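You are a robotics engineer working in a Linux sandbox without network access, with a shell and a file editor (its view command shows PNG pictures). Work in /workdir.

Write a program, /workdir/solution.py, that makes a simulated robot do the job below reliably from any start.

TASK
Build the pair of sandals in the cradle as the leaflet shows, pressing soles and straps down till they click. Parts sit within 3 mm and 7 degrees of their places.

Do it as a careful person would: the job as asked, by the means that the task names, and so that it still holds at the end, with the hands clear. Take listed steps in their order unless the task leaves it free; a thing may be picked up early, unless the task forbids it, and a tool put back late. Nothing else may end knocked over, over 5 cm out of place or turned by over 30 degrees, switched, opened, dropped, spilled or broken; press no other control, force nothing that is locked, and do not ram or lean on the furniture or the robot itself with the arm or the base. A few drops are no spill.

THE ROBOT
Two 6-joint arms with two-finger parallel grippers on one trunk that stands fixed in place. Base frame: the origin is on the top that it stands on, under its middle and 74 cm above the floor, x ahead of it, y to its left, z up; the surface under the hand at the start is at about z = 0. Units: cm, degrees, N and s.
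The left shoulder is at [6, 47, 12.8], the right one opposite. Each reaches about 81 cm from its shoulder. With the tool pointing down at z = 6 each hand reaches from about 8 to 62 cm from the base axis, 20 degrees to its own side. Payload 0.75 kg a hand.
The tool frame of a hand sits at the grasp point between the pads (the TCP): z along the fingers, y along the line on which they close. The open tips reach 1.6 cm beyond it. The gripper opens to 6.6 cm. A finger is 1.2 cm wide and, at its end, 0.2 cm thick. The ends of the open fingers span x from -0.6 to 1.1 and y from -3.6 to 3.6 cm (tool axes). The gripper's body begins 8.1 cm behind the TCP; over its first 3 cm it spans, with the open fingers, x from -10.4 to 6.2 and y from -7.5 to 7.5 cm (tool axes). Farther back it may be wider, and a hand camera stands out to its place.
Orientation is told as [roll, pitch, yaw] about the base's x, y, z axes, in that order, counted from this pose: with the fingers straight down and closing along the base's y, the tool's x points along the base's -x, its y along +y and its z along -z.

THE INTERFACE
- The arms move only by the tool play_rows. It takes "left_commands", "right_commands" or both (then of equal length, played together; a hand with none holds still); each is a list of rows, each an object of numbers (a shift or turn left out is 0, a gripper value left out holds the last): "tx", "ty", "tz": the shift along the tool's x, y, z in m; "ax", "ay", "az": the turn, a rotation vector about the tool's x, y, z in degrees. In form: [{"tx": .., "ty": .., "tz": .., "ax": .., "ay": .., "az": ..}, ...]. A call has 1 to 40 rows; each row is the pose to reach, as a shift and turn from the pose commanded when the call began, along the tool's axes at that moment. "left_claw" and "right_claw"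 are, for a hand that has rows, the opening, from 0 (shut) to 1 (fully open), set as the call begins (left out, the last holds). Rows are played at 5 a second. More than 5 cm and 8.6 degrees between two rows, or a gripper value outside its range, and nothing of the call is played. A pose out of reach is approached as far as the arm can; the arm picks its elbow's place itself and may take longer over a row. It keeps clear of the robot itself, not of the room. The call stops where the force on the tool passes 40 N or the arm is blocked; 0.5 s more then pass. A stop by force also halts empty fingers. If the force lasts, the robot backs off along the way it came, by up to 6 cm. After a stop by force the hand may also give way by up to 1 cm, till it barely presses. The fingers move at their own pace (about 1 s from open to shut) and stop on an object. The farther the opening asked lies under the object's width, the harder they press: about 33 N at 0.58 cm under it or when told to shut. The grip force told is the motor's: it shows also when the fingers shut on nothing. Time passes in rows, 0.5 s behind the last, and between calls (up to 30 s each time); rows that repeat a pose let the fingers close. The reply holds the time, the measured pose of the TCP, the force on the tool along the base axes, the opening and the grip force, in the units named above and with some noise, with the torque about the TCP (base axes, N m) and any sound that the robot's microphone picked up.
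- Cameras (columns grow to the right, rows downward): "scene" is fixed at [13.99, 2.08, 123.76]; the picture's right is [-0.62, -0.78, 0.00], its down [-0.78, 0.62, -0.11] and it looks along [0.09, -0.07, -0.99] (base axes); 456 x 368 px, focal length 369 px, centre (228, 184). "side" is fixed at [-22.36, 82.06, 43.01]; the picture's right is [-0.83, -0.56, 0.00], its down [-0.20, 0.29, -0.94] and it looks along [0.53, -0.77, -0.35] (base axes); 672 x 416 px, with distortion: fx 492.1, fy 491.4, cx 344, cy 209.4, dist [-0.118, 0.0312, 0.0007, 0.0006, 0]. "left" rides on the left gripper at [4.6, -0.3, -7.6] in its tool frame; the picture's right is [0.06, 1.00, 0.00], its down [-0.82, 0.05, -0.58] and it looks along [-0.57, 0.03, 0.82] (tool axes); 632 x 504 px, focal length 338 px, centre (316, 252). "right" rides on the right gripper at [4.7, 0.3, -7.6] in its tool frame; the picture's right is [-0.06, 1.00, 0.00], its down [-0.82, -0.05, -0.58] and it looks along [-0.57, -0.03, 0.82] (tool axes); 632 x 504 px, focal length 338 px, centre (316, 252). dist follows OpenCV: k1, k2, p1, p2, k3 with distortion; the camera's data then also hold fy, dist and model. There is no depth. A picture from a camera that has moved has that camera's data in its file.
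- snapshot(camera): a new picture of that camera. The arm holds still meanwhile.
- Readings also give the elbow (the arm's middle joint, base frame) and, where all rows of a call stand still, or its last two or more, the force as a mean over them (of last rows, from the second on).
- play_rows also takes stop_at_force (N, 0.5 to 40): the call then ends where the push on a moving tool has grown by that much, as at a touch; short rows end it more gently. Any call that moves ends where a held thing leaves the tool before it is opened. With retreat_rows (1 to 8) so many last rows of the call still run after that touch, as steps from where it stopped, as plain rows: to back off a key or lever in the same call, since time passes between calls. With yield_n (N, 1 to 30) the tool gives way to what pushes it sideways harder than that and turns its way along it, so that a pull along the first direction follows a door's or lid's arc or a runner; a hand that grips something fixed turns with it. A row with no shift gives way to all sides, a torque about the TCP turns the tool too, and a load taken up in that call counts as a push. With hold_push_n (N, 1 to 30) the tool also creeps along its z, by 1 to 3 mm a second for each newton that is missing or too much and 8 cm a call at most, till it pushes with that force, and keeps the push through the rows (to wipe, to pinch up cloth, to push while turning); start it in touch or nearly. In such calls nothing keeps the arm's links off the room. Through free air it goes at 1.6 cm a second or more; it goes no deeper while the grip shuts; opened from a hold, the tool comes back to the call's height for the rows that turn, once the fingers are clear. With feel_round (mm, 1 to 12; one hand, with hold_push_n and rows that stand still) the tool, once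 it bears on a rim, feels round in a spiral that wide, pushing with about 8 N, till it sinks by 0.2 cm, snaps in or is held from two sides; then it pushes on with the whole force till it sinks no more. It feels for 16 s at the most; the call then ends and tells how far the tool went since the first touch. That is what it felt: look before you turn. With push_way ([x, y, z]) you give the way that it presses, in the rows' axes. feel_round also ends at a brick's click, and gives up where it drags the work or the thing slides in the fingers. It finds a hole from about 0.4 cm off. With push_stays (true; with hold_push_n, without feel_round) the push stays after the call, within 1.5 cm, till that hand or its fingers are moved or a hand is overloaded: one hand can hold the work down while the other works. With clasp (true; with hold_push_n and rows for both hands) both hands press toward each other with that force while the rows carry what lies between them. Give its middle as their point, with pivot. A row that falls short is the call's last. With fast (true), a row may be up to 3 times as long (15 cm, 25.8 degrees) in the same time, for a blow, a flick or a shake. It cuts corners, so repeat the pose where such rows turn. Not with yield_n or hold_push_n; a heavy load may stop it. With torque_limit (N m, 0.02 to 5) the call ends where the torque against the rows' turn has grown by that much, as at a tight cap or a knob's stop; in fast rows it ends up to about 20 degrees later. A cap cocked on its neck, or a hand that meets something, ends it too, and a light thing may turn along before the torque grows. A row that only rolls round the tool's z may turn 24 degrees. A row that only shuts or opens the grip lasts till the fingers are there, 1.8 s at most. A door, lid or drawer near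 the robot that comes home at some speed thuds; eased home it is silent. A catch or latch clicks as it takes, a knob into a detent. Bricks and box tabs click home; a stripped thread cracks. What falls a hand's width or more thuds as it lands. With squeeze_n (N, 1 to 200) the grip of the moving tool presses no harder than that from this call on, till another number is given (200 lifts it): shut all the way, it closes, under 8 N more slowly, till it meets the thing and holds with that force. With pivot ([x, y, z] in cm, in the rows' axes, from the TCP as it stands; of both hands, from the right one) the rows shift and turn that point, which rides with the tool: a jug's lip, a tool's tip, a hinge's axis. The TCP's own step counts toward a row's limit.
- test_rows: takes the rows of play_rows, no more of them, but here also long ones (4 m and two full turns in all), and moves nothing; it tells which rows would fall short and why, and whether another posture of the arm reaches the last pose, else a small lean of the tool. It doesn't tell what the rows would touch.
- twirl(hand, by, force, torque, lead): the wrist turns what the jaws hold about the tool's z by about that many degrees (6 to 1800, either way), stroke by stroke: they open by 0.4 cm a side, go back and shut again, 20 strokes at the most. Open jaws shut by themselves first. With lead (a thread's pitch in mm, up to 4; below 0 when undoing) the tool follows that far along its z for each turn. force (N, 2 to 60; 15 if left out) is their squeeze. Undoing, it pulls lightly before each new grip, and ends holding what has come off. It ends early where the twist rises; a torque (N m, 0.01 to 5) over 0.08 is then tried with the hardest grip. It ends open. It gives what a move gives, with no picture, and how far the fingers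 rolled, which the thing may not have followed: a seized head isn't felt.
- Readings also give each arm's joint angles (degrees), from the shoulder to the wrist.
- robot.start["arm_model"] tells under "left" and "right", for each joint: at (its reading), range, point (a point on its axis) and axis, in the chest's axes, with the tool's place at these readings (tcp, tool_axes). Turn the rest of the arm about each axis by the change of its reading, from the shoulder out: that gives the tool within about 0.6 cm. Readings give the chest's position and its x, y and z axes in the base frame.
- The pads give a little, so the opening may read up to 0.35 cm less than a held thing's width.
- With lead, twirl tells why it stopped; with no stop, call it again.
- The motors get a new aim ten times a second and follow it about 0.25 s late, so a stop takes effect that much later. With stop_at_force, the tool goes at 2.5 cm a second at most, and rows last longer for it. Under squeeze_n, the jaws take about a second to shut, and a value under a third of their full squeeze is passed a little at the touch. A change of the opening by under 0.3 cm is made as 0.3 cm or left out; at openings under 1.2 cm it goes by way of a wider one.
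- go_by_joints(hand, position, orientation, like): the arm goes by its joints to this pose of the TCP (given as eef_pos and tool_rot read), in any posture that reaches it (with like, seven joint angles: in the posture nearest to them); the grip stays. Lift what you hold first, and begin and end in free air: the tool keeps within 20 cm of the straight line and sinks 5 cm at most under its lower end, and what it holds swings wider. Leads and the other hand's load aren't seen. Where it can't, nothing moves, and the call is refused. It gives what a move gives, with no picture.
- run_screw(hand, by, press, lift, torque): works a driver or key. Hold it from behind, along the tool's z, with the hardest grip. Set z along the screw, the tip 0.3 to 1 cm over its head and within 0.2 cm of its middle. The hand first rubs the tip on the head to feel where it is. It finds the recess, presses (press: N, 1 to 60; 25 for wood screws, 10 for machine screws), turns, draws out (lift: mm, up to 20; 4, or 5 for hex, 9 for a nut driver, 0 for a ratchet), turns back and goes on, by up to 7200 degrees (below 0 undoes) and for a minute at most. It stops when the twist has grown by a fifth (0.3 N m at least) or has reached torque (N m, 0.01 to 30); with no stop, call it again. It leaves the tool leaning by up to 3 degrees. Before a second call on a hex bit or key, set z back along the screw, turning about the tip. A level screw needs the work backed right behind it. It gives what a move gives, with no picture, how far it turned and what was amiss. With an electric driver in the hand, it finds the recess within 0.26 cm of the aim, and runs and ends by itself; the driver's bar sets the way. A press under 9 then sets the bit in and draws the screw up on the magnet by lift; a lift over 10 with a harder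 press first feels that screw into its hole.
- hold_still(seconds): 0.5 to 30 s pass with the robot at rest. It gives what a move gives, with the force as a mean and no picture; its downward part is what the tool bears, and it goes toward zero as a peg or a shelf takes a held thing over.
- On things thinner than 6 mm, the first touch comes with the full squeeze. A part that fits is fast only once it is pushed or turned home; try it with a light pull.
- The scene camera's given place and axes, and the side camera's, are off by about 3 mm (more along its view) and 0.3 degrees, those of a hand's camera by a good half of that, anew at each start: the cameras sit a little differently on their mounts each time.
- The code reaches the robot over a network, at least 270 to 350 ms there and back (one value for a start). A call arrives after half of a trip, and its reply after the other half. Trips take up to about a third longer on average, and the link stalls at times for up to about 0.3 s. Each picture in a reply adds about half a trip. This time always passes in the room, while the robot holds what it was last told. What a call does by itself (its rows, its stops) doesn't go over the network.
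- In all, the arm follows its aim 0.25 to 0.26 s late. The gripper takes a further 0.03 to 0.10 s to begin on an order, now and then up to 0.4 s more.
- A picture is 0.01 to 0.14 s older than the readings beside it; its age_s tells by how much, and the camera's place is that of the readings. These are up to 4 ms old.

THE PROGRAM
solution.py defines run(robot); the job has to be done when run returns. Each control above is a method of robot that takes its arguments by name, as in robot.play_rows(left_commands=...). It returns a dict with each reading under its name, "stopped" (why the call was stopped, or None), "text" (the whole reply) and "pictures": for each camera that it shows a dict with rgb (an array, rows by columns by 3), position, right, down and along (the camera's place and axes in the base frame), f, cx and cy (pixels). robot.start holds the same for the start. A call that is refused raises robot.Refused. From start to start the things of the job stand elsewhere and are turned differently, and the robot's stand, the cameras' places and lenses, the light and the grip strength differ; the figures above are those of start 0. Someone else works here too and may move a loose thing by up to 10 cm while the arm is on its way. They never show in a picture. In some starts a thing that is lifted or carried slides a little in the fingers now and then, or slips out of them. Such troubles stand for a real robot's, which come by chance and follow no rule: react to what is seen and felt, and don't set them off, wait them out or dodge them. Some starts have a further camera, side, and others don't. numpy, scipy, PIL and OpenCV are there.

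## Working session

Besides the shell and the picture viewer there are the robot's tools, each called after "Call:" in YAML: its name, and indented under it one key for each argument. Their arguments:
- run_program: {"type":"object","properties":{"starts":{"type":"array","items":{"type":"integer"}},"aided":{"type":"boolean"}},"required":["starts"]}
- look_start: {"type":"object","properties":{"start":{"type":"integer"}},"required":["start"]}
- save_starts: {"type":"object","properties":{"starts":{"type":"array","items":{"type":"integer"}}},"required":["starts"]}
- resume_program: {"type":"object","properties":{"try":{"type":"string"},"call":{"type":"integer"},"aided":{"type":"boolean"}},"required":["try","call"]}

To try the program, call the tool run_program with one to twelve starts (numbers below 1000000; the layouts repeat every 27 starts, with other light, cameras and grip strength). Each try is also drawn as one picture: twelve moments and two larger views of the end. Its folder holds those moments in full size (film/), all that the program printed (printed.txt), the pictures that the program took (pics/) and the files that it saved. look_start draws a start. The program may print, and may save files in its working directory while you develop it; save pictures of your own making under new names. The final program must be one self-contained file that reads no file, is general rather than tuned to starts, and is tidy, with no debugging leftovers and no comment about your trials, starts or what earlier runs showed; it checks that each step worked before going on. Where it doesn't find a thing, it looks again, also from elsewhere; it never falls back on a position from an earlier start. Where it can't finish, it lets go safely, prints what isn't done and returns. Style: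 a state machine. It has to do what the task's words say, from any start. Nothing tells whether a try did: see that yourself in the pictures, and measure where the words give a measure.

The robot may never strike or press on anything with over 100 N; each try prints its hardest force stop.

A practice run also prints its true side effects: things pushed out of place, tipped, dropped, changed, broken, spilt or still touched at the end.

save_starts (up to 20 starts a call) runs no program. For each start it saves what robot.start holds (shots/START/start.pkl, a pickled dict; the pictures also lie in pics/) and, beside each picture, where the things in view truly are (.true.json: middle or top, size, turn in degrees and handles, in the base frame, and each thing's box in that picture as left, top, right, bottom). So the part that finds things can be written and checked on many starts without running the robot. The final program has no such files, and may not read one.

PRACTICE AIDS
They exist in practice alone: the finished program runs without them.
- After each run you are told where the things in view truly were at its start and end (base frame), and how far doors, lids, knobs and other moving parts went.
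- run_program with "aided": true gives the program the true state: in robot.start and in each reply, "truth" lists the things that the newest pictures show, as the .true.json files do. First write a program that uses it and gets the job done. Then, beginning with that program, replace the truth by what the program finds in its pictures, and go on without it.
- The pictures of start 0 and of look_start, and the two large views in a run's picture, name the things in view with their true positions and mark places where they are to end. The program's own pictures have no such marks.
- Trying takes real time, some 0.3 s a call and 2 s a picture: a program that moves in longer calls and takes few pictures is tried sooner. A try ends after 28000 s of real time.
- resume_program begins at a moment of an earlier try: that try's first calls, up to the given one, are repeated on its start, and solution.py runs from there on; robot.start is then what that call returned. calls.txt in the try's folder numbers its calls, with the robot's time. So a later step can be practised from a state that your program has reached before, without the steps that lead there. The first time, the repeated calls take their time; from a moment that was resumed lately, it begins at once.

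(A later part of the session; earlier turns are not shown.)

View /workdir/runs/032_start118/film.png

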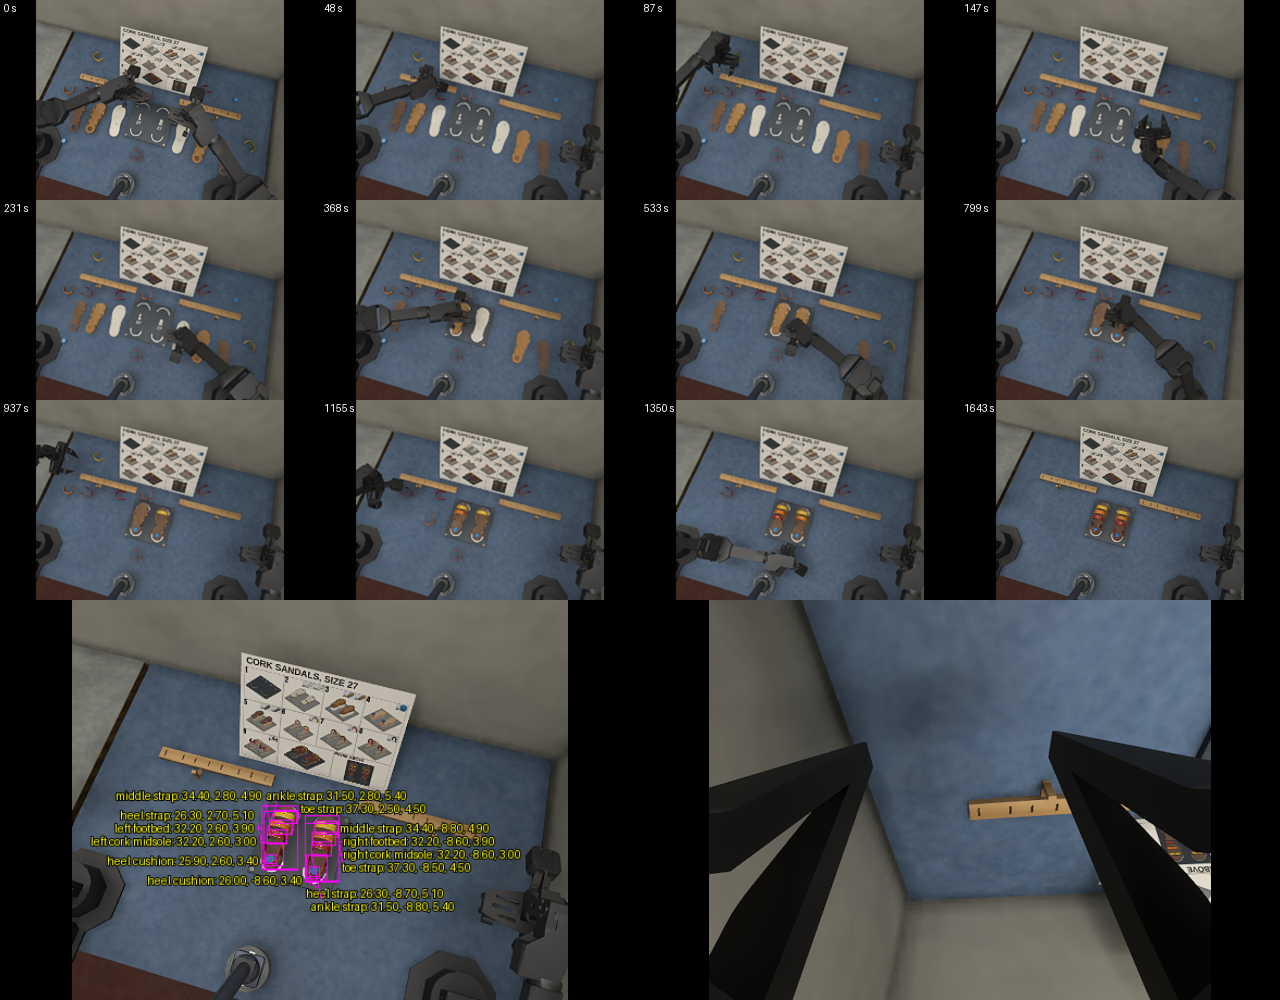

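Call:
run_program:
  starts: [124,125,126,127,128,129,130,131,132,133,134,135]

```text
start 124: the program ran to its end; ended at 1485 s after 749 calls; force stops 0; side effects: none; picture: runs/033_start124/film.png
truly, at the start (base frame, cm): left outsole middle [58.5, 34.9, 0.8], turned 109.0 degrees; heel cushion middle [18.8, 47.6, 0.8], turned 71.0 degrees; right outsole middle [23.4, -21.0, 0.8], turned -4.0 degrees; heel cushion middle [34.8, -49.5, 0.8], turned -130.0 degrees; left cork midsole middle [12.7, 22.0, 0.9], turned 166.0 degrees; left footbed middle [33.4, 29.5, 0.4], turned -6.0 degrees; heel strap middle [45.1, 10.9, 1.6], turned 140.0 degrees; ankle strap middle [36.1, 28.9, 1.5], turned 177.0 degrees; middle strap middle [28.9, 16.1, 0.8], turned -88.0 degrees; toe strap middle [29.5, 42.2, 0.8], turned 14.0 degrees; right cork midsole middle [31.8, -30.9, 0.9], turned 5.0 degrees; right footbed middle [29.2, -40.2, 0.4], turned -1.0 degrees; heel strap middle [27.5, -43.2, 1.1], turned -7.0 degrees; ankle strap middle [63.8, -32.9, 0.8], turned -28.0 degrees; middle strap middle [52.4, -35.2, 0.8], turned -97.0 degrees; toe strap middle [42.4, -52.0, 0.8], turned 166.0 degrees
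truly, at the end (base frame, cm): left outsole middle [32.2, 2.6, 2.0], turned 0.0 degrees; heel cushion middle [25.9, 2.7, 3.4], turned -88.0 degrees; right outsole middle [32.2, -8.5, 2.0], turned 0.0 degrees; heel cushion middle [26.0, -8.6, 3.4], turned 53.0 degrees; left cork midsole middle [32.2, 2.6, 3.0], turned 0.0 degrees; left footbed middle [32.2, 2.6, 3.9], turned 0.0 degrees; heel strap middle [26.3, 2.8, 5.1], turned 0.0 degrees; ankle strap middle [31.5, 2.8, 5.4], turned 180.0 degrees; middle strap middle [34.4, 2.8, 4.9], turned -180.0 degrees; toe strap middle [37.3, 2.5, 4.5], turned 180.0 degrees; right cork midsole middle [32.2, -8.5, 3.0], turned 0.0 degrees; right footbed middle [32.2, -8.5, 3.9], turned 0.0 degrees; heel strap middle [26.4, -8.7, 5.1], turned 0.0 degrees; ankle strap middle [31.6, -8.7, 5.4], turned 180.0 degrees; middle strap middle [34.5, -8.7, 4.9], turned -180.0 degrees; toe strap middle [37.4, -8.4, 4.5], turned -180.0 degrees
Both sandals are built.
Slides in the fingers: 0. Troubles: none.

start 125: the program ran to its end; ended at 3047 s after 1292 calls; force stops 1, the hardest at 41 N; side effects: none; picture: runs/033_start125/film.png
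truly, at the start (base frame, cm): left outsole middle [27.3, 14.0, 0.8], turned 9.0 degrees; heel cushion middle [30.8, 41.7, 0.8], turned -170.0 degrees; right outsole middle [23.1, -20.2, 0.8], turned -171.0 degrees; heel cushion middle [42.8, -54.1, 0.8], turned -121.0 degrees; left cork midsole middle [30.4, 23.8, 0.9], turned -1.0 degrees; left footbed middle [30.7, 34.6, 0.4], turned 0.0 degrees; heel strap middle [28.2, 48.0, 0.9], turned 10.0 degrees; ankle strap middle [40.2, 48.8, 0.8], turned -68.0 degrees; middle strap middle [56.8, 31.5, 0.8], turned -153.0 degrees; toe strap middle [25.0, 32.7, 1.4], turned -105.0 degrees; right cork midsole middle [21.4, -31.0, 0.9], turned -5.0 degrees; right footbed middle [34.0, -44.6, 0.4], turned 4.0 degrees; heel strap middle [64.3, -25.1, 0.9], turned -28.0 degrees; ankle strap middle [46.3, -4.8, 0.8], turned 133.0 degrees; middle strap middle [37.8, -33.7, 0.8], turned -108.0 degrees; toe strap middle [24.5, -48.1, 1.2], turned -160.0 degrees
truly, at the end (base frame, cm): left outsole middle [32.2, 2.6, 2.0], turned 0.0 degrees; heel cushion middle [26.0, 2.6, 3.4], turned 33.0 degrees; right outsole middle [32.2, -8.6, 2.0], turned 0.0 degrees; heel cushion middle [26.0, -8.6, 3.4], turned 71.0 degrees; left cork midsole middle [32.2, 2.6, 3.0], turned 0.0 degrees; left footbed middle [32.2, 2.6, 3.9], turned 0.0 degrees; heel strap middle [26.3, 2.8, 5.1], turned 0.0 degrees; ankle strap middle [31.5, 2.8, 5.4], turned 180.0 degrees; middle strap middle [34.4, 2.8, 4.9], turned 179.0 degrees; toe strap middle [37.3, 2.5, 4.5], turned 180.0 degrees; right cork midsole middle [32.2, -8.6, 3.0], turned 0.0 degrees; right footbed middle [32.2, -8.6, 3.9], turned 0.0 degrees; heel strap middle [26.4, -8.7,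 5.1], turned -1.0 degrees; ankle strap middle [31.6, -8.8, 5.4], turned -180.0 degrees; middle strap middle [34.5, -8.8, 4.9], turned -180.0 degrees; toe strap middle [37.4, -8.5, 4.5], turned -180.0 degrees
Both sandals are built.
Slides in the fingers: 1. Troubles: the fingers didn't close on the heel cushion; stopped in row 1 (left hand): the held thing left the tool; the commanded pose is now the measured one; the fingers didn't close on the heel cushion; the fingers didn't close on the heel cushion; the fingers didn't close on the heel cushion; stopped in row 3 (left hand): the held thing left the tool; the commanded pose is now the measured one; the fingers didn't close on the heel cushion; the fingers didn't close on the heel cushion; stopped in row 1 (left hand): the held thing left the tool; the commanded pose is now the measured one; the fingers didn't close on the heel cushion; the fingers didn't close on the heel cushion; stopped in row 3 (left hand): the held thing left the tool; the commanded pose is now the measured one; the fingers didn't close on the heel cushion; the fingers didn't close on the heel cushion; the fingers didn't close on the heel cushion; stopped in row 2 (left hand): the held thing left the tool; the commanded pose is now the measured one; the heel cushion isn't in the fingers; the fingers didn't close on the heel cushion; the fingers didn't close on the toe strap; the fingers didn't close on the footbed; stopped in row 2 (left hand): the held thing left the tool; the commanded pose is now the measured one; the footbed isn't in the fingers; the fingers didn't close on the toe strap; the fingers didn't close on the toe strap; the fingers didn't close on the toe strap; the middle strap isn't where it was; the middle strap isn't where it was.

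start 126: the program ran to its end; ended at 1575 s after 767 calls; force stops 0; side effects: none; picture: runs/033_start126/film.png
truly, at the start (base frame, cm): left outsole middle [23.8, 19.5, 0.8], turned -120.0 degrees; heel cushion middle [40.9, 47.9, 0.8], turned 22.0 degrees; right outsole middle [30.5, -20.4, 0.8], turned 8.0 degrees; heel cushion middle [8.0, -17.1, 0.8], turned -42.0 degrees; left cork midsole middle [47.4, -4.4, 0.9], turned 90.0 degrees; left footbed middle [20.2, 35.5, 0.4], turned -4.0 degrees; heel strap middle [30.5, 35.3, 1.0], turned -102.0 degrees; ankle strap middle [37.5, 23.7, 0.8], turned -9.0 degrees; middle strap middle [36.0, 42.2, 0.8], turned 144.0 degrees; toe strap middle [54.3, 21.4, 0.8], turned 169.0 degrees; right cork midsole middle [30.3, -30.5, 0.9], turned -2.0 degrees; right footbed middle [32.3, -40.0, 0.4], turned 3.0 degrees; heel strap middle [37.9, -48.3, 0.9], turned -173.0 degrees; ankle strap middle [11.8, -2.4, 0.8], turned 179.0 degrees; middle strap middle [65.3, -41.2, 0.8], turned -88.0 degrees; toe strap middle [54.7, -34.7, 0.8], turned 30.0 degrees
truly, at the end (base frame, cm): left outsole middle [32.2, 2.6, 2.0], turned 0.0 degrees; heel cushion middle [26.0, 2.6, 3.4], turned -117.0 degrees; right outsole middle [32.2, -8.5, 2.0], turned 0.0 degrees; heel cushion middle [25.9, -8.5, 3.4], turned -163.0 degrees; left cork midsole middle [32.2, 2.6, 3.0], turned 0.0 degrees; left footbed middle [32.2, 2.6, 3.9], turned 0.0 degrees; heel strap middle [26.4, 2.7, 5.1], turned 0.0 degrees; ankle strap middle [31.5, 2.8, 5.4], turned 180.0 degrees; middle strap middle [34.5, 2.8, 4.9], turned 180.0 degrees; toe strap middle [37.4, 2.5, 4.5], turned 180.0 degrees; right cork midsole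 middle [32.2, -8.5, 3.0], turned 0.0 degrees; right footbed middle [32.2, -8.5, 3.9], turned -1.0 degrees; heel strap middle [26.3, -8.7, 5.1], turned 0.0 degrees; ankle strap middle [31.5, -8.7, 5.4], turned -180.0 degrees; middle strap middle [34.4, -8.7, 4.9], turned -179.0 degrees; toe strap middle [37.3, -8.4, 4.5], turned 179.0 degrees
Both sandals are built.
Slides in the fingers: 1. Troubles: stopped in row 11 (left hand): the held thing left the tool; the commanded pose is now the measured one; the outsole isn't in the fingers; the heel strap isn't where it was; the heel strap isn't where it was.

start 127: the program ran to its end; ended at 1629 s after 855 calls; force stops 0; side effects: none; picture: runs/033_start127/film.png
truly, at the start (base frame, cm): left outsole middle [31.2, 13.1, 0.8], turned -7.0 degrees; heel cushion middle [21.0, 47.0, 0.8], turned -169.0 degrees; right outsole middle [30.7, -20.8, 0.8], turned 0.0 degrees; heel cushion middle [40.0, -50.4, 0.8], turned -5.0 degrees; left cork midsole middle [23.6, 24.5, 0.9], turned -3.0 degrees; left footbed middle [27.6, 37.1, 0.4], turned 26.0 degrees; heel strap middle [43.3, 41.7, 0.9], turned 93.0 degrees; ankle strap middle [65.3, 28.4, 0.8], turned -63.0 degrees; middle strap middle [48.2, 1.7, 0.8], turned -89.0 degrees; toe strap middle [33.8, 40.9, 1.3], turned 11.0 degrees; right cork midsole middle [19.4, -30.6, 0.9], turned -1.0 degrees; right footbed middle [24.5, -42.9, 0.4], turned -10.0 degrees; heel strap middle [24.1, -56.0, 0.9], turned 152.0 degrees; ankle strap middle [39.2, -31.5, 0.8], turned -89.0 degrees; middle strap middle [25.6, -43.3, 1.5], turned 169.0 degrees; toe strap middle [58.0, -37.0, 0.8], turned -113.0 degrees
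truly, at the end (base frame, cm): heel cushion middle [25.9, 2.6, 3.4], turned 149.0 degrees; right outsole middle [32.3, -8.6, 2.0], turned 0.0 degrees; heel cushion middle [26.0, -8.7, 3.4], turned -148.0 degrees; left cork midsole middle [32.1, 2.6, 3.0], turned 1.0 degrees; left footbed middle [32.1, 2.6, 3.9], turned 1.0 degrees; heel strap middle [26.3, 2.7, 5.1], turned 1.0 degrees; ankle strap middle [31.4, 2.8, 5.4], turned -180.0 degrees; middle strap middle [34.4, 2.8, 4.9], turned -180.0 degrees; toe strap middle [37.3, 2.5, 4.5], turned -179.0 degrees; right cork midsole middle [32.3, -8.6, 3.0], turned 0.0 degrees; right footbed middle [32.3, -8.6, 3.9], turned 0.0 degrees; heel strap middle [26.4, -8.8, 5.1], turned 0.0 degrees; ankle strap middle [31.6, -8.8, 5.4], turned -180.0 degrees; middle strap middle [34.5, -8.8, 4.9], turned -180.0 degrees; toe strap middle [37.4, -8.4, 4.5], turned -179.0 degrees; largest heel lift middle [33.7, 75.6, 0.5], turned -85.0 degrees
Both sandals are built.
Slides in the fingers: 1. Troubles: the outsole isn't where it was.

start 128: the program ran to its end; ended at 1607 s after 827 calls; force stops 0; side effects: none; picture: runs/033_start128/film.png
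truly, at the start (base frame, cm): left outsole middle [46.2, 42.7, 0.8], turned 171.0 degrees; heel cushion middle [58.6, 25.5, 0.8], turned -17.0 degrees; right outsole middle [28.6, -25.8, 0.8], turned 175.0 degrees; heel cushion middle [12.4, -34.5, 0.8], turned 173.0 degrees; left cork midsole middle [23.1, 12.5, 0.9], turned 135.0 degrees; left footbed middle [27.5, 27.1, 0.4], turned 7.0 degrees; heel strap middle [21.8, 39.4, 0.9], turned 11.0 degrees; ankle strap middle [54.2, 17.3, 0.8], turned -160.0 degrees; middle strap middle [36.8, 10.0, 0.8], turned 168.0 degrees; toe strap middle [28.1, 31.1, 1.2], turned 89.0 degrees; right cork midsole middle [30.7, -35.7, 0.9], turned 0.0 degrees; right footbed middle [30.5, -46.1, 0.4], turned -5.0 degrees; heel strap middle [47.6, -13.0, 0.9], turned -145.0 degrees; ankle strap middle [47.6, -6.5, 0.8], turned 16.0 degrees; middle strap middle [16.3, -58.5, 0.8], turned 159.0 degrees; toe strap middle [24.7, -59.9, 0.8], turned 33.0 degrees
truly, at the end (base frame, cm): left outsole middle [32.1, -2.4, 2.0], turned 0.0 degrees; heel cushion middle [25.9, -2.5, 3.4], turned -148.0 degrees; right outsole middle [32.2, -13.6, 2.0], turned 0.0 degrees; heel cushion middle [26.0, -13.7, 3.4], turned 50.0 degrees; left cork midsole middle [32.1, -2.4, 3.0], turned 0.0 degrees; left footbed middle [32.1, -2.4, 3.9], turned 0.0 degrees; heel strap middle [26.3, -2.3, 5.1], turned 1.0 degrees; ankle strap middle [31.4, -2.2, 5.4], turned 180.0 degrees; middle strap middle [34.4, -2.3, 4.9], turned -180.0 degrees; toe strap middle [37.3, -2.5, 4.5], turned 179.0 degrees; right cork midsole middle [32.2, -13.6, 3.0], turned 0.0 degrees; right footbed middle [32.2, -13.6, 3.9], turned 0.0 degrees; heel strap middle [26.4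, -13.8, 5.1], turned 0.0 degrees; ankle strap middle [31.5, -13.8, 5.4], turned -180.0 degrees; middle strap middle [34.4, -13.8, 4.9], turned -180.0 degrees; toe strap middle [37.4, -13.5, 4.5], turned -179.0 degrees
Both sandals are built.
Slides in the fingers: 0. Troubles: the middle strap isn't where it was.

start 129: the program ran to its end; ended at 1396 s after 709 calls; force stops 0; side effects: none; picture: runs/033_start129/film.png
truly, at the start (base frame, cm): left outsole middle [30.7, 14.7, 0.8], turned 0.0 degrees; heel cushion middle [32.8, 50.7, 0.8], turned -88.0 degrees; right outsole middle [29.5, -18.8, 0.8], turned 173.0 degrees; heel cushion middle [53.3, -45.4, 0.8], turned 10.0 degrees; left cork midsole middle [24.4, 24.2, 0.9], turned -5.0 degrees; left footbed middle [25.1, 35.0, 0.4], turned 12.0 degrees; heel strap middle [43.0, 14.3, 0.9], turned 86.0 degrees; ankle strap middle [60.3, 36.3, 0.8], turned 20.0 degrees; middle strap middle [17.2, 7.9, 0.8], turned -156.0 degrees; toe strap middle [53.4, 34.3, 0.8], turned -156.0 degrees; right cork midsole middle [28.9, -30.2, 0.9], turned -5.0 degrees; right footbed middle [30.8, -40.7, 0.4], turned -2.0 degrees; heel strap middle [33.0, -56.7, 0.9], turned -28.0 degrees; ankle strap middle [36.1, -48.4, 0.8], turned 132.0 degrees; middle strap middle [29.2, -44.3, 1.2], turned -127.0 degrees; toe strap middle [43.3, -24.6, 0.8], turned 30.0 degrees
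truly, at the end (base frame, cm): left outsole middle [32.2, 2.6, 2.0], turned 0.0 degrees; heel cushion middle [26.0, 2.7, 3.4], turned -102.0 degrees; right outsole middle [32.3, -8.5, 2.0], turned 0.0 degrees; heel cushion middle [26.0, -8.5, 3.4], turned -44.0 degrees; left cork midsole middle [32.2, 2.6, 3.0], turned 0.0 degrees; left footbed middle [32.2, 2.6, 3.9], turned 0.0 degrees; heel strap middle [26.3, 2.8, 5.1], turned 0.0 degrees; ankle strap middle [31.5, 2.8, 5.4], turned 179.0 degrees; middle strap middle [34.4, 2.8, 4.9], turned 180.0 degrees; toe strap middle [37.4, 2.5, 4.5], turned 180.0 degrees; right cork midsole middle [32.3, -8.5, 3.0], turned 0.0 degrees; right footbed middle [32.3, -8.5, 3.9], turned 0.0 degrees; heel strap middle [26.4, -8.6, 5.1], turned 0.0 degrees; ankle strap middle [31.6, -8.7, 5.4], turned 180.0 degrees; middle strap middle [34.5, -8.7, 4.9], turned 180.0 degrees; toe strap middle [37.4, -8.4, 4.5], turned 180.0 degrees
Both sandals are built.
Slides in the fingers: 0. Troubles: the middle strap isn't where it was.

start 130: the program ran to its end; ended at 1341 s after 708 calls; force stops 0; side effects: none; picture: runs/033_start130/film.png
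truly, at the start (base frame, cm): left outsole middle [30.7, 14.7, 0.8], turned 0.0 degrees; heel cushion middle [39.8, 23.2, 0.8], turned 0.0 degrees; right outsole middle [48.0, -3.9, 0.8], turned 88.0 degrees; heel cushion middle [42.8, -52.5, 0.8], turned 176.0 degrees; left cork midsole middle [20.5, 23.3, 0.9], turned 2.0 degrees; left footbed middle [31.4, 33.6, 0.4], turned 7.0 degrees; heel strap middle [32.2, 47.0, 0.9], turned -81.0 degrees; ankle strap middle [43.2, 45.9, 0.8], turned 107.0 degrees; middle strap middle [26.8, 34.7, 1.5], turned 120.0 degrees; toe strap middle [15.6, 31.6, 0.8], turned 90.0 degrees; right cork midsole middle [31.2, -24.8, 0.9], turned 7.0 degrees; right footbed middle [31.1, -37.7, 0.4], turned 1.0 degrees; heel strap middle [33.3, -45.8, 0.9], turned -141.0 degrees; ankle strap middle [19.9, -37.5, 1.1], turned -176.0 degrees; middle strap middle [42.5, -58.6, 0.8], turned 130.0 degrees; toe strap middle [34.5, -55.8, 0.8], turned -71.0 degrees
truly, at the end (base frame, cm): left outsole middle [32.1, 2.6, 2.0], turned 1.0 degrees; heel cushion middle [25.9, 2.5, 3.4], turned -56.0 degrees; right outsole middle [32.2, -8.6, 2.0], turned 0.0 degrees; heel cushion middle [25.9, -8.7, 3.4], turned 35.0 degrees; left cork midsole middle [32.1, 2.6, 3.0], turned 1.0 degrees; left footbed middle [32.1, 2.6, 3.9], turned 1.0 degrees; heel strap middle [26.3, 2.6, 5.1], turned 1.0 degrees; ankle strap middle [31.4, 2.8, 5.4], turned -179.0 degrees; middle strap middle [34.4, 2.8, 4.9], turned -180.0 degrees; toe strap middle [37.3, 2.5, 4.5], turned -180.0 degrees; right cork midsole middle [32.2, -8.6, 3.0], turned 0.0 degrees; right footbed middle [32.2, -8.6, 3.9], turned 0.0 degrees; heel strap middle [26.3, -8.8, 5.1],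 turned 0.0 degrees; ankle strap middle [31.5, -8.8, 5.4], turned -180.0 degrees; middle strap middle [34.4, -8.8, 4.9], turned -180.0 degrees; toe strap middle [37.3, -8.5, 4.5], turned -179.0 degrees
Both sandals are built.
Slides in the fingers: 0. Troubles: none.

start 131: the program ran to its end; ended at 1650 s after 820 calls; force stops 0; side effects: none; picture: runs/033_start131/film.png
truly, at the start (base frame, cm): left outsole middle [27.8, 14.6, 0.8], turned 9.0 degrees; heel cushion middle [63.1, 29.0, 0.8], turned 38.0 degrees; right outsole middle [28.2, -21.0, 0.8], turned -7.0 degrees; heel cushion middle [39.7, -30.2, 0.8], turned 143.0 degrees; left cork midsole middle [30.7, 24.6, 0.9], turned 0.0 degrees; left footbed middle [27.0, 38.7, 0.4], turned -14.0 degrees; heel strap middle [56.8, 41.9, 0.9], turned -160.0 degrees; ankle strap middle [30.6, 40.8, 1.2], turned 108.0 degrees; middle strap middle [21.1, 37.6, 1.2], turned -154.0 degrees; toe strap middle [52.8, 32.1, 0.8], turned 25.0 degrees; right cork midsole middle [16.2, -30.9, 0.9], turned 1.0 degrees; right footbed middle [25.0, -44.2, 0.4], turned 15.0 degrees; heel strap middle [37.6, -42.6, 0.9], turned -15.0 degrees; ankle strap middle [58.3, -40.3, 0.8], turned 22.0 degrees; middle strap middle [57.6, -26.1, 0.8], turned 43.0 degrees; toe strap middle [22.5, -43.7, 1.4], turned 146.0 degrees
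truly, at the end (base frame, cm): left outsole middle [32.2, 2.5, 2.0], turned 0.0 degrees; heel cushion middle [26.0, 2.6, 3.4], turned 33.0 degrees; right outsole middle [32.2, -8.6, 2.0], turned 0.0 degrees; heel cushion middle [26.0, -8.7, 3.4], turned 79.0 degrees; left cork midsole middle [32.2, 2.5, 3.0], turned 0.0 degrees; left footbed middle [32.2, 2.5, 3.9], turned 0.0 degrees; heel strap middle [26.3, 2.6, 5.1], turned 0.0 degrees; ankle strap middle [31.5, 2.7, 5.4], turned -180.0 degrees; middle strap middle [34.4, 2.7, 4.9], turned -180.0 degrees; toe strap middle [37.4, 2.4, 4.5], turned 180.0 degrees; right cork midsole middle [32.2, -8.6, 3.0], turned 0.0 degrees; right footbed middle [32.2, -8.6, 3.9], turned 1.0 degrees; heel strap middle [26.4, -8.8, 5.1], turned 0.0 degrees; ankle strap middle [31.5, -8.8, 5.4], turned 180.0 degrees; middle strap middle [34.5, -8.8, 4.9], turned -180.0 degrees; toe strap middle [37.4, -8.5, 4.5], turned -179.0 degrees
Both sandals are built.
Slides in the fingers: 0. Troubles: the heel cushion isn't where it was; the footbed doesn't lie in its place; the footbed doesn't show in its place; no loose ankle strap shows.

start 132: the program ran to its end; ended at 1534 s after 808 calls; force stops 0; side effects: none; picture: runs/033_start132/film.png
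truly, at the start (base frame, cm): left outsole middle [28.9, 13.0, 0.8], turned 0.0 degrees; heel cushion middle [18.7, 53.1, 0.8], turned -87.0 degrees; right outsole middle [25.2, -20.9, 0.8], turned -3.0 degrees; heel cushion middle [42.1, -18.3, 0.8], turned 16.0 degrees; left cork midsole middle [26.1, 23.8, 0.9], turned -8.0 degrees; left footbed middle [30.0, 39.0, 0.4], turned 32.0 degrees; heel strap middle [58.2, 43.8, 0.9], turned 176.0 degrees; ankle strap middle [40.8, 38.8, 0.8], turned -100.0 degrees; middle strap middle [43.4, 6.3, 2.4], turned 24.0 degrees; toe strap middle [39.5, 27.4, 0.8], turned -176.0 degrees; right cork midsole middle [30.7, -30.7, 0.9], turned 0.0 degrees; right footbed middle [24.8, -40.7, 0.4], turned 3.0 degrees; heel strap middle [32.6, -55.1, 0.9], turned 39.0 degrees; ankle strap middle [15.7, -30.1, 0.8], turned -161.0 degrees; middle strap middle [29.3, -40.6, 1.5], turned -127.0 degrees; toe strap middle [21.6, -48.5, 0.8], turned -105.0 degrees
truly, at the end (base frame, cm): left outsole middle [32.2, 2.6, 2.0], turned 0.0 degrees; heel cushion middle [26.0, 2.7, 3.4], turned 109.0 degrees; right outsole middle [32.3, -8.6, 2.0], turned 0.0 degrees; heel cushion middle [26.0, -8.6, 3.4], turned -34.0 degrees; left cork midsole middle [32.2, 2.6, 3.0], turned 0.0 degrees; left footbed middle [32.2, 2.6, 3.9], turned -1.0 degrees; heel strap middle [26.4, 2.8, 5.1], turned 0.0 degrees; ankle strap middle [31.5, 2.8, 5.4], turned 179.0 degrees; middle strap middle [34.4, 2.8, 4.9], turned 180.0 degrees; toe strap middle [37.4, 2.5, 4.5], turned 180.0 degrees; right cork midsole middle [32.3, -8.6, 3.0], turned 0.0 degrees; right footbed middle [32.3, -8.6, 3.9], turned 0.0 degrees; heel strap middle [26.4, -8.7, 5.1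], turned 0.0 degrees; ankle strap middle [31.6, -8.8, 5.4], turned 180.0 degrees; middle strap middle [34.5, -8.8, 4.9], turned -180.0 degrees; toe strap middle [37.4, -8.5, 4.5], turned -180.0 degrees
Both sandals are built.
Slides in the fingers: 2. Troubles: none.

start 133: the program ran to its end; ended at 1524 s after 778 calls; force stops 0; side effects: none; picture: runs/033_start133/film.png
truly, at the start (base frame, cm): left outsole middle [22.9, 13.7, 0.8], turned 18.0 degrees; heel cushion middle [23.6, 45.1, 0.8], turned -86.0 degrees; right outsole middle [26.0, -20.0, 0.8], turned -17.0 degrees; heel cushion middle [57.9, -47.9, 0.8], turned 21.0 degrees; left cork midsole middle [30.7, 24.6, 0.9], turned 0.0 degrees; left footbed middle [32.9, 35.9, 0.4], turned 14.0 degrees; heel strap middle [58.8, 23.0, 0.9], turned -176.0 degrees; ankle strap middle [37.6, 16.1, 0.8], turned -3.0 degrees; middle strap middle [25.6, 38.2, 1.2], turned 111.0 degrees; toe strap middle [59.0, 28.7, 0.8], turned -61.0 degrees; right cork midsole middle [29.2, -31.5, 0.9], turned 5.0 degrees; right footbed middle [27.7, -45.3, 0.4], turned 24.0 degrees; heel strap middle [53.7, -29.3, 0.9], turned -80.0 degrees; ankle strap middle [59.8, -38.9, 0.8], turned -48.0 degrees; middle strap middle [42.4, -55.5, 0.8], turned 42.0 degrees; toe strap middle [42.2, -27.2, 0.8], turned 39.0 degrees
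truly, at the end (base frame, cm): left outsole middle [32.2, 2.6, 2.0], turned 0.0 degrees; heel cushion middle [25.9, 2.6, 3.4], turned -82.0 degrees; right outsole middle [32.3, -8.5, 2.0], turned 0.0 degrees; heel cushion middle [26.0, -8.5, 3.4], turned -116.0 degrees; left cork midsole middle [32.2, 2.6, 3.0], turned 0.0 degrees; left footbed middle [32.2, 2.6, 3.9], turned 0.0 degrees; heel strap middle [26.3, 2.7, 5.1], turned 0.0 degrees; ankle strap middle [31.5, 2.8, 5.4], turned 180.0 degrees; middle strap middle [34.4, 2.8, 4.9], turned 179.0 degrees; toe strap middle [37.3, 2.5, 4.5], turned 180.0 degrees; right cork midsole middle [32.3, -8.5, 3.0], turned 0.0 degrees; right footbed middle [32.3, -8.5, 3.9], turned -1.0 degrees; heel strap middle [26.4, -8.6, 5.1], turned 0.0 degrees; ankle strap middle [31.6, -8.7, 5.4], turned 180.0 degrees; middle strap middle [34.5, -8.7, 4.9], turned 180.0 degrees; toe strap middle [37.4, -8.4, 4.5], turned 180.0 degrees
Both sandals are built.
Slides in the fingers: 0. Troubles: the cork midsole isn't where it was; the middle strap isn't where it was.

start 134: the program ran to its end; ended at 1594 s after 818 calls; force stops 0; side effects: none; picture: runs/033_start134/film.png
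truly, at the start (base frame, cm): left outsole middle [21.6, 14.0, 0.8], turned 4.0 degrees; heel cushion middle [14.0, 34.4, 0.8], turned 160.0 degrees; right outsole middle [21.1, -19.8, 0.8], turned -18.0 degrees; heel cushion middle [27.5, -55.6, 0.8], turned -1.0 degrees; left cork midsole middle [16.4, 25.4, 0.9], turned -1.0 degrees; left footbed middle [34.4, 35.6, 0.4], turned 1.0 degrees; heel strap middle [38.4, 46.8, 0.9], turned -135.0 degrees; ankle strap middle [56.3, 37.3, 0.8], turned -116.0 degrees; middle strap middle [42.7, 18.7, 0.8], turned -74.0 degrees; toe strap middle [35.4, 35.2, 1.5], turned -141.0 degrees; right cork midsole middle [27.6, -31.4, 0.9], turned 5.0 degrees; right footbed middle [31.5, -43.6, 0.4], turned -6.0 degrees; heel strap middle [42.8, -57.3, 0.9], turned 75.0 degrees; ankle strap middle [46.8, 5.2, 0.8], turned -118.0 degrees; middle strap middle [47.6, -12.3, 0.8], turned 138.0 degrees; toe strap middle [63.4, -39.1, 0.8], turned -117.0 degrees
truly, at the end (base frame, cm): left outsole middle [32.2, 2.6, 2.0], turned 0.0 degrees; heel cushion middle [25.9, 2.7, 3.4], turned 104.0 degrees; right outsole middle [32.2, -8.6, 2.0], turned 0.0 degrees; heel cushion middle [25.9, -8.6, 3.4], turned -32.0 degrees; left cork midsole middle [32.2, 2.6, 3.0], turned 0.0 degrees; left footbed middle [32.2, 2.6, 3.9], turned 0.0 degrees; heel strap middle [26.3, 2.7, 5.1], turned 1.0 degrees; ankle strap middle [31.5, 2.8, 5.4], turned 180.0 degrees; middle strap middle [34.4, 2.8, 4.9], turned -180.0 degrees; toe strap middle [37.3, 2.5, 4.5], turned -179.0 degrees; right cork midsole middle [32.2, -8.6, 3.0], turned 0.0 degrees; right footbed middle [32.2, -8.6, 3.9], turned 0.0 degrees; heel strap middle [26.3, -8.7,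 5.1], turned 0.0 degrees; ankle strap middle [31.5, -8.8, 5.4], turned -180.0 degrees; middle strap middle [34.4, -8.8, 4.9], turned 179.0 degrees; toe strap middle [37.3, -8.5, 4.5], turned -180.0 degrees
Both sandals are built.
Slides in the fingers: 2. Troubles: the ankle strap isn't where it was.

start 135: the program ran to its end; ended at 1352 s after 684 calls; force stops 0; side effects: none; picture: runs/033_start135/film.png
truly, at the start (base frame, cm): left outsole middle [25.0, 8.5, 0.8], turned -3.0 degrees; heel cushion middle [22.3, 42.5, 0.8], turned -6.0 degrees; right outsole middle [21.1, -24.1, 0.8], turned 175.0 degrees; heel cushion middle [24.3, -63.4, 0.8], turned -152.0 degrees; left cork midsole middle [24.4, 19.6, 0.9], turned 5.0 degrees; left footbed middle [13.8, 29.2, 0.4], turned -4.0 degrees; heel strap middle [1.5, 28.0, 0.9], turned 0.0 degrees; ankle strap middle [56.3, 38.8, 0.8], turned 138.0 degrees; middle strap middle [50.5, 21.3, 0.8], turned 147.0 degrees; toe strap middle [29.3, 32.6, 0.8], turned 53.0 degrees; right cork midsole middle [25.4, -36.2, 0.9], turned -5.0 degrees; right footbed middle [26.4, -49.3, 0.4], turned 5.0 degrees; heel strap middle [41.3, -57.1, 0.9], turned 57.0 degrees; ankle strap middle [43.3, -15.0, 0.8], turned -165.0 degrees; middle strap middle [51.7, -47.8, 0.8], turned 104.0 degrees; toe strap middle [31.5, -50.3, 1.5], turned 58.0 degrees
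truly, at the end (base frame, cm): left outsole middle [27.2, -2.5, 2.0], turned 0.0 degrees; heel cushion middle [20.9, -2.4, 3.4], turned -27.0 degrees; right outsole middle [27.3, -13.5, 2.0], turned 0.0 degrees; heel cushion middle [21.0, -13.5, 3.4], turned 171.0 degrees; left cork midsole middle [27.2, -2.5, 3.0], turned 0.0 degrees; left footbed middle [27.2, -2.5, 3.9], turned 0.0 degrees; heel strap middle [21.3, -2.4, 5.1], turned 0.0 degrees; ankle strap middle [26.5, -2.3, 5.4], turned 180.0 degrees; middle strap middle [29.4, -2.3, 4.9], turned 180.0 degrees; toe strap middle [32.3, -2.6, 4.5], turned -180.0 degrees; right cork midsole middle [27.3, -13.5, 3.0], turned 0.0 degrees; right footbed middle [27.3, -13.5, 3.9], turned 0.0 degrees; heel strap middle [21.4, -13.6, 5.1], turned 0.0 degrees; ankle strap middle [26.6, -13.7, 5.4], turned 180.0 degrees; middle strap middle [29.5, -13.7, 4.9], turned -180.0 degrees; toe strap middle [32.4, -13.4, 4.5], turned -180.0 degrees
Both sandals are built.
Slides in the fingers: 0. Troubles: none.
```

```bash
cd /workdir && md5sum solution.py dev/candidate_032.py && ls runs/033_start125/pics | wc -l && ls runs/033_start125/film && ls runs/033_start127/film; cat dev/devrun.py; cat dev/lg.sh; cat dev/sm.py
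```

```text
b143556dd37907cb7f7cc231e1270960  solution.py
b143556dd37907cb7f7cc231e1270960  dev/candidate_032.py
588
00_0s.png
01_48s.png
02_103s.png
03_236s.png
04_370s.png
05_627s.png
06_967s.png
07_1196s.png
08_1473s.png
09_2029s.png
10_2501s.png
11_3047s.png
00_0s.png
01_48s.png
02_86s.png
03_149s.png
04_237s.png
05_371s.png
06_518s.png
07_786s.png
08_921s.png
09_1133s.png
10_1327s.png
11_1629s.png
"""Runs the job with a log of states and fits (log.txt) and a record of all replies (rec.pkl)."""
import sys,pickle,time,traceback,os; sys.path[:0]=['/workdir/src']
import i_job,g_bench,d_arm,h_plan,c_vision
from i_job import *
np.set_printoptions(precision=2,suppress=True,linewidth=220)
STATES='set_up find_cradle calibrate search choose approach take weigh_up carry set_down aim insert push release inspect tamp press reconsider tick_off recover finish'.split()
class G: states={}; resume=None; job=None; n=0; rec=[]; looks=[]; truth=None; f=None; t0=time.time(); last=None; stop=None
def log(*a): print(*a,file=G.f,flush=True)
def fm(v,p=2): return '['+' '.join(f'{x:.{p}f}' for x in np.ravel(v))+']'
def tinfo(t): return (KINDS.index(t.kind),t.side,t.pose.copy())
def truth_near(part,spot):
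    c=[t for t in G.truth or [] if t['name'].endswith(part.kind.name)]
    if not c: return ''
    t=min(c,key=lambda t:norm(t['centre']-spot)); return f"truth d={fm(spot-t['centre'])} yaw {t['yaw']} tilt {t['tilt']}"
def wrap(o,name,fn):
    old=getattr(o,name); setattr(o,name,lambda *a,**k: fn(old,*a,**k))
def call(old,s,c,**k):
    before={a.hand:None if a.command is None else a.command.copy() for a in G.job.arms}
    r=old(s,c,**k); G.n+=1
    G.rec.append(dict(n=G.n,c=c,k=k,before=before,r={x:({m:{u:w for u,w in p.items() if u!='rgb'} for m,p in v.items()} if x=='pictures' else v) for x,v in r.items() if x!='text'}))
    if r.get('truth'): G.truth=r['truth']
    if r.get('heard'): log('    heard',G.n,r['heard'])
    if r.get('stopped'): log('    STOPPED',G.n,r['stopped'])
    return r
def look(old,a):
    v=old(a); j=G.job; v.n=G.n; b=j.bench; m=j.move
    G.looks.append(dict(n=G.n,state=G.last,hand=a.hand,opening=a.reading('opening'),errors=a.errors,lens=a.lens,told=a.told,tint=a.tint,posture=v.posture,
        fixtures=[t.pose for t in (b.cradle,*b.racks,b.leaflet)],loose=[tinfo(t) for t in b.loose],built=[tinfo(t) for t in b.built],
        part=m and tinfo(m.part),side=m and m.side,grasp=m and m.grasp and vars(m.grasp),target=m and m.target,hold=j.hold,truth=G.truth))
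    return v
def alg(old,*a,**k):
    r=old(*a,**k); G.counts=r[1].sum(0); G.numbers=r[0]; return r
def confirm(old,b,part,views,*k):
    p=part.pose; r=old(b,part,views,*k); log(f'    confirm {G.n} {r} moved',fm(part.middle-put(p,part.shape.middle)),f'{apart(p,part.pose)[1]:.1f}',getattr(G,'counts',''),truth_near(part,part.middle)); return r
def held(old,view,part,hold,*a):
    r=old(view,part,hold,*a)
    if r is None: log('    held',G.n,'NONE',G.counts,view.arm.reading('opening'))
    else: log('    held',G.n,fm(to_step(shift(*-PAD)@r@inv(hold)@shift(*PAD))),G.counts,f'sq {G.numbers[6]:.3f} op',view.arm.reading('opening'),truth_near(part,put(view.arm.pose@r,part.shape.middle)))
    return r
def register(old,b,*h):
    try: return old(b,*h)
    finally: log('    register',G.n,fm(G.numbers),G.counts)
def close_in(old,a,goal,*k):
    n=G.n; r=old(a,goal,*k); log('    close_in',G.n-n,fm(r),'rot',fm(to_step(a.pose@inv(goal))[3:],1)); return r
def sink(old,a,d,*k):
    p=a.pose
    try: return old(a,d,*k)
    finally: log(f'    sink {G.n} {d:.2f} went',fm(put(a.pose,PAD)-put(p,PAD)),'F',a.reading('contact_force'),f'proud {G.job.proud():.2f}' if G.last in('insert','push') else '')
def bear(old,a,pt,f,*k):
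    p=a.pose
    try: return old(a,pt,f,*k)
    finally: log(f'    bear {G.n} {f} went',fm(put(a.pose,pt)-put(p,pt)),fm(to_step(a.pose@inv(p))[3:],1),'F',a.reading('contact_force'))
def rub(old,a,*k):
    p=a.pose
    try: return old(a,*k)
    finally: log(f'    rub {G.n} went',fm(put(a.pose,PAD)-put(p,PAD)),'F',a.reading('contact_force'),f'proud {G.job.proud() if G.job.hold is not None else 9:.2f} op',a.reading('opening'))
def place(old,b,part,side,*k):
    r=old(b,part,side,*k); o=np.abs(part.offsets_from(b.goal(part.kind,side))).max(0)
    if G.last!='choose' or r: log('    in_place',r,fm(o),fm(to_step(inv(b.goal(part.kind,side))@part.pose)),G.counts)
    return r
def stock(old,b,views):
    r=old(b,views); log('    stock',len(views),'views:',len(b.loose),'loose',len(b.built),'built;','; '.join(f'{t.kind.name} {fm(t.middle,1)} t{np.degrees(np.arccos(t.pose[2,2])):.0f}' for t in b.loose)); return r
def desc(m):
    g=m.grasp; q0,q1=m.arm.solve(np.array([m.part.pose@g.pose,m.target@g.pose])); z=g.pose[:3,2]
    return f"{m.part.kind.name} {m.side} at {fm(m.part.middle,0)} c{m.cost:.1f} {m.arm.hand} w{g.width:.1f}+{g.opening-g.width:.1f} b{np.degrees(np.arctan2(z[0],-z[2])):.0f} q {fm(q0,0)} > {fm(q1,0)} {'' if m.builds else 'ASIDE '+fm(put(m.target,m.part.shape.middle),0)}"
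def state(name):
    def f(old,j):
        G.last=name
        if name not in('carry','release','tick_off','choose'): log(f'  {name} @{G.n} {time.time()-G.t0:.0f}s')
        if name=='approach' or name=='carry' and not j.move.builds: log('MOVE' if name=='approach' else '    to',desc(j.move))
        if name=='tick_off': log('DONE',j.move.part.kind.name,j.move.side,'@',G.n)
        if name in('choose','weigh_up','aim'): keep(j,name)
        if G.stop and G.stop(j,name): return None
        try: return old(j)
        except Trouble as t: log('TROUBLE',G.n,name,t); raise
        except Exception: log('TROUBLE',G.n,name,'EXC'); log(traceback.format_exc()); raise
        finally:
            if name in('calibrate','tick_off'): save()
    return f
def shared():
    d={f'k{i}':k for i,k in enumerate(KINDS)}; d.update({f's{i}_{s}':k.shapes[s] for i,k in enumerate(KINDS) for s in(1,-1)}); d.update(c=CRADLE,l=LEAFLET,r1=RACKS[1],r2=RACKS[-1],link=G.job.link,a0=G.job.arms[0],a1=G.job.arms[1]); return d
def keep(j,name):
    import io; ids={id(v):k for k,v in shared().items()}
    class P(pickle.Pickler):
        def persistent_id(s,o): return ids.get(id(o)) if not isinstance(o,np.ndarray) or o is not j.bench.room else 'room'
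    b=io.BytesIO(); P(b).dump((name,{k:v for k,v in vars(j).items() if k!='views'},[{k:v for k,v in vars(a).items() if k!='sample'} for a in j.arms],j.link.clicks)); G.states[G.n]=b.getvalue()
    if 'samples' not in G.states: G.states['samples']=[a.sample for a in j.arms]
def restore(j,run,n):
    import io,glob; st=pickle.load(open(glob.glob(f'/workdir/runs/{run}*')[0]+'/rec.pkl','rb'))['states']; sh=shared()
    class U(pickle.Unpickler):
        def persistent_load(s,k): return sh.get(k)
    name,d,arms,j.link.clicks=U(io.BytesIO(st[n])).load(); vars(j).update(d); j.troubles=[]; G.n=n
    for a,d,sm in zip(j.arms,arms,st['samples']): vars(a).update(d); a.sample=sm
    j.bench.room=room_heights(j.bench.cradle,j.bench.leaflet); j.set_up=getattr(j,name)
def save(): pickle.dump(dict(rec=G.rec,looks=G.looks,states=G.states),open('rec.pkl','wb'))
def install():
    wrap(Link,'call',call); wrap(Hand,'look',look); wrap(Bench,'confirm',confirm); wrap(i_job,'fit_held',held); wrap(Bench,'register',register)
    wrap(g_bench,'align',alg); wrap(Arm,'close_in',close_in); wrap(Arm,'sink',sink); wrap(Arm,'rub',rub); wrap(Bench,'in_place',place); wrap(Arm,'bear_down',bear); wrap(Bench,'take_stock',stock)
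    for n in STATES:
        if hasattr(Job,n): wrap(Job,n,state(n))
def run(robot):
    G.f=open('log.txt','w'); install(); G.job=j=Job(robot)
    if G.resume: restore(j,*G.resume)
    try: j.run()
    except BaseException: log(traceback.format_exc()); raise
    finally: save(); print('calls',G.n,'moves',j.moves,'troubles',len(j.troubles),f'{time.time()-G.t0:.0f}s')
# ---- fault injection for practice: G.drop = {kind name: chance that the fingers open during a carry}
G.drop={}; G.most=2; G.dropped=0
def injected(old,a,postures,opening=None):
    j=G.job
    if G.last=='carry' and j.hold is not None and G.dropped<G.most and G.dice.random()<G.drop.get(j.move.part.kind.name,0):
        G.dropped+=1; stops=[a.posture,*postures]; path=np.concatenate([np.linspace(p,q,int(np.abs(q-p).max()/2)+2)[1:] for p,q in zip(stops,stops[1:])])
        k=G.dice.integers(len(path)); old(a,path[:k+1][::-1][::4][::-1]); w=a.reading('opening'); a.grip(min(j.move.grasp.width+1.5,6.6)); a.grip(0,20)
        log('INJECTED drop',G.n,j.move.part.kind.name,fm(a.pose[:3,3],1)); a.command,a.adrift=a.posture,True; raise Stopped('held thing left the tool (injected)')
    return old(a,postures,opening)
_install=install
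def install():
    _install(); wrap(Arm,'follow',injected); G.dice=np.random.default_rng(abs(hash(os.getcwd()))%10**8)
#!/bin/bash
# lg.sh RUN FROM TO : log lines between two call numbers
awk -v a=$2 -v b=$3 'match($0,/@ ?[0-9]+/){n=substr($0,RSTART+1,RLENGTH-1)+0} n>=a&&n<=b' /workdir/runs/$1*/log.txt | sed 's/\(stock.\{38\}\).*/\1/; s/ 0.00 0.00 0.00 0.00 0.00 0.00\]/]/' | cut -c1-150
"""Summary of a run's log: one line per finished part."""
import sys,re,glob
for d in sorted(sum((glob.glob(f'/workdir/runs/{a}*') for a in sys.argv[1:] if a[0]!='-'),[])):
    print('==',d.split('/')[-1]); last=0; ev=[]; F=None; ci=0
    for l in open(d+'/log.txt'):
        w=l.split()
        if not w: continue
        if w[0]=='MOVE':
            m=re.search(r'MOVE (.*?) -?1 at.* c([\d.]+) (\w).* (w[\d.]+)\S* (b\S+)',l); ev.append(f"{'aside:'+m[1][:3] if 'ASIDE' in l else 'go'}({m[3]} c{m[2]} {m[4]} {m[5]})")
        elif w[0]=='to' and not ev[-1].startswith('aside'): ev.append('->aside')
        elif w[0]=='TROUBLE': ev.append('!!'+' '.join(w[1:])[:64].replace('the ',''))
        elif w[0]=='insert': ev.append(f'ins{ci}'); ci=0
        elif w[0]=='aim': ci=0
        elif w[0]=='close_in': ci+=int(w[1])
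        elif w[0]=='rub': ev.append('rub'+re.search(r'proud (\S+)',l)[1])
        elif w[0]=='in_place' and w[1]=='False': ev.append('OFF'+re.search(r'\[.*?\]',l)[0])
        elif w[0]=='held' and 'NONE' in l: ev.append('unseen')
        elif w[0]=='STOPPED' and 'force' in l: ev.append('FORCE')
        elif w[0]=='heard': ev.append(w[2])
        elif w[0]=='bear': F=float(re.search(r'(\S+)\]$',l.strip())[1]); nb=1
        elif w[0]=='DONE': n=int(w[-1]); print(f"{' '.join(w[1:-2])[:16]:16} @{n} +{n-last}",*ev,f'F{F:.0f}' if F else ''); last=n; ev=[]; F=None
        elif w[0]=='Traceback' or 'Error' in w[0]: ev.append(l.strip()[:100])
    if ev: print('rest',*ev)
```

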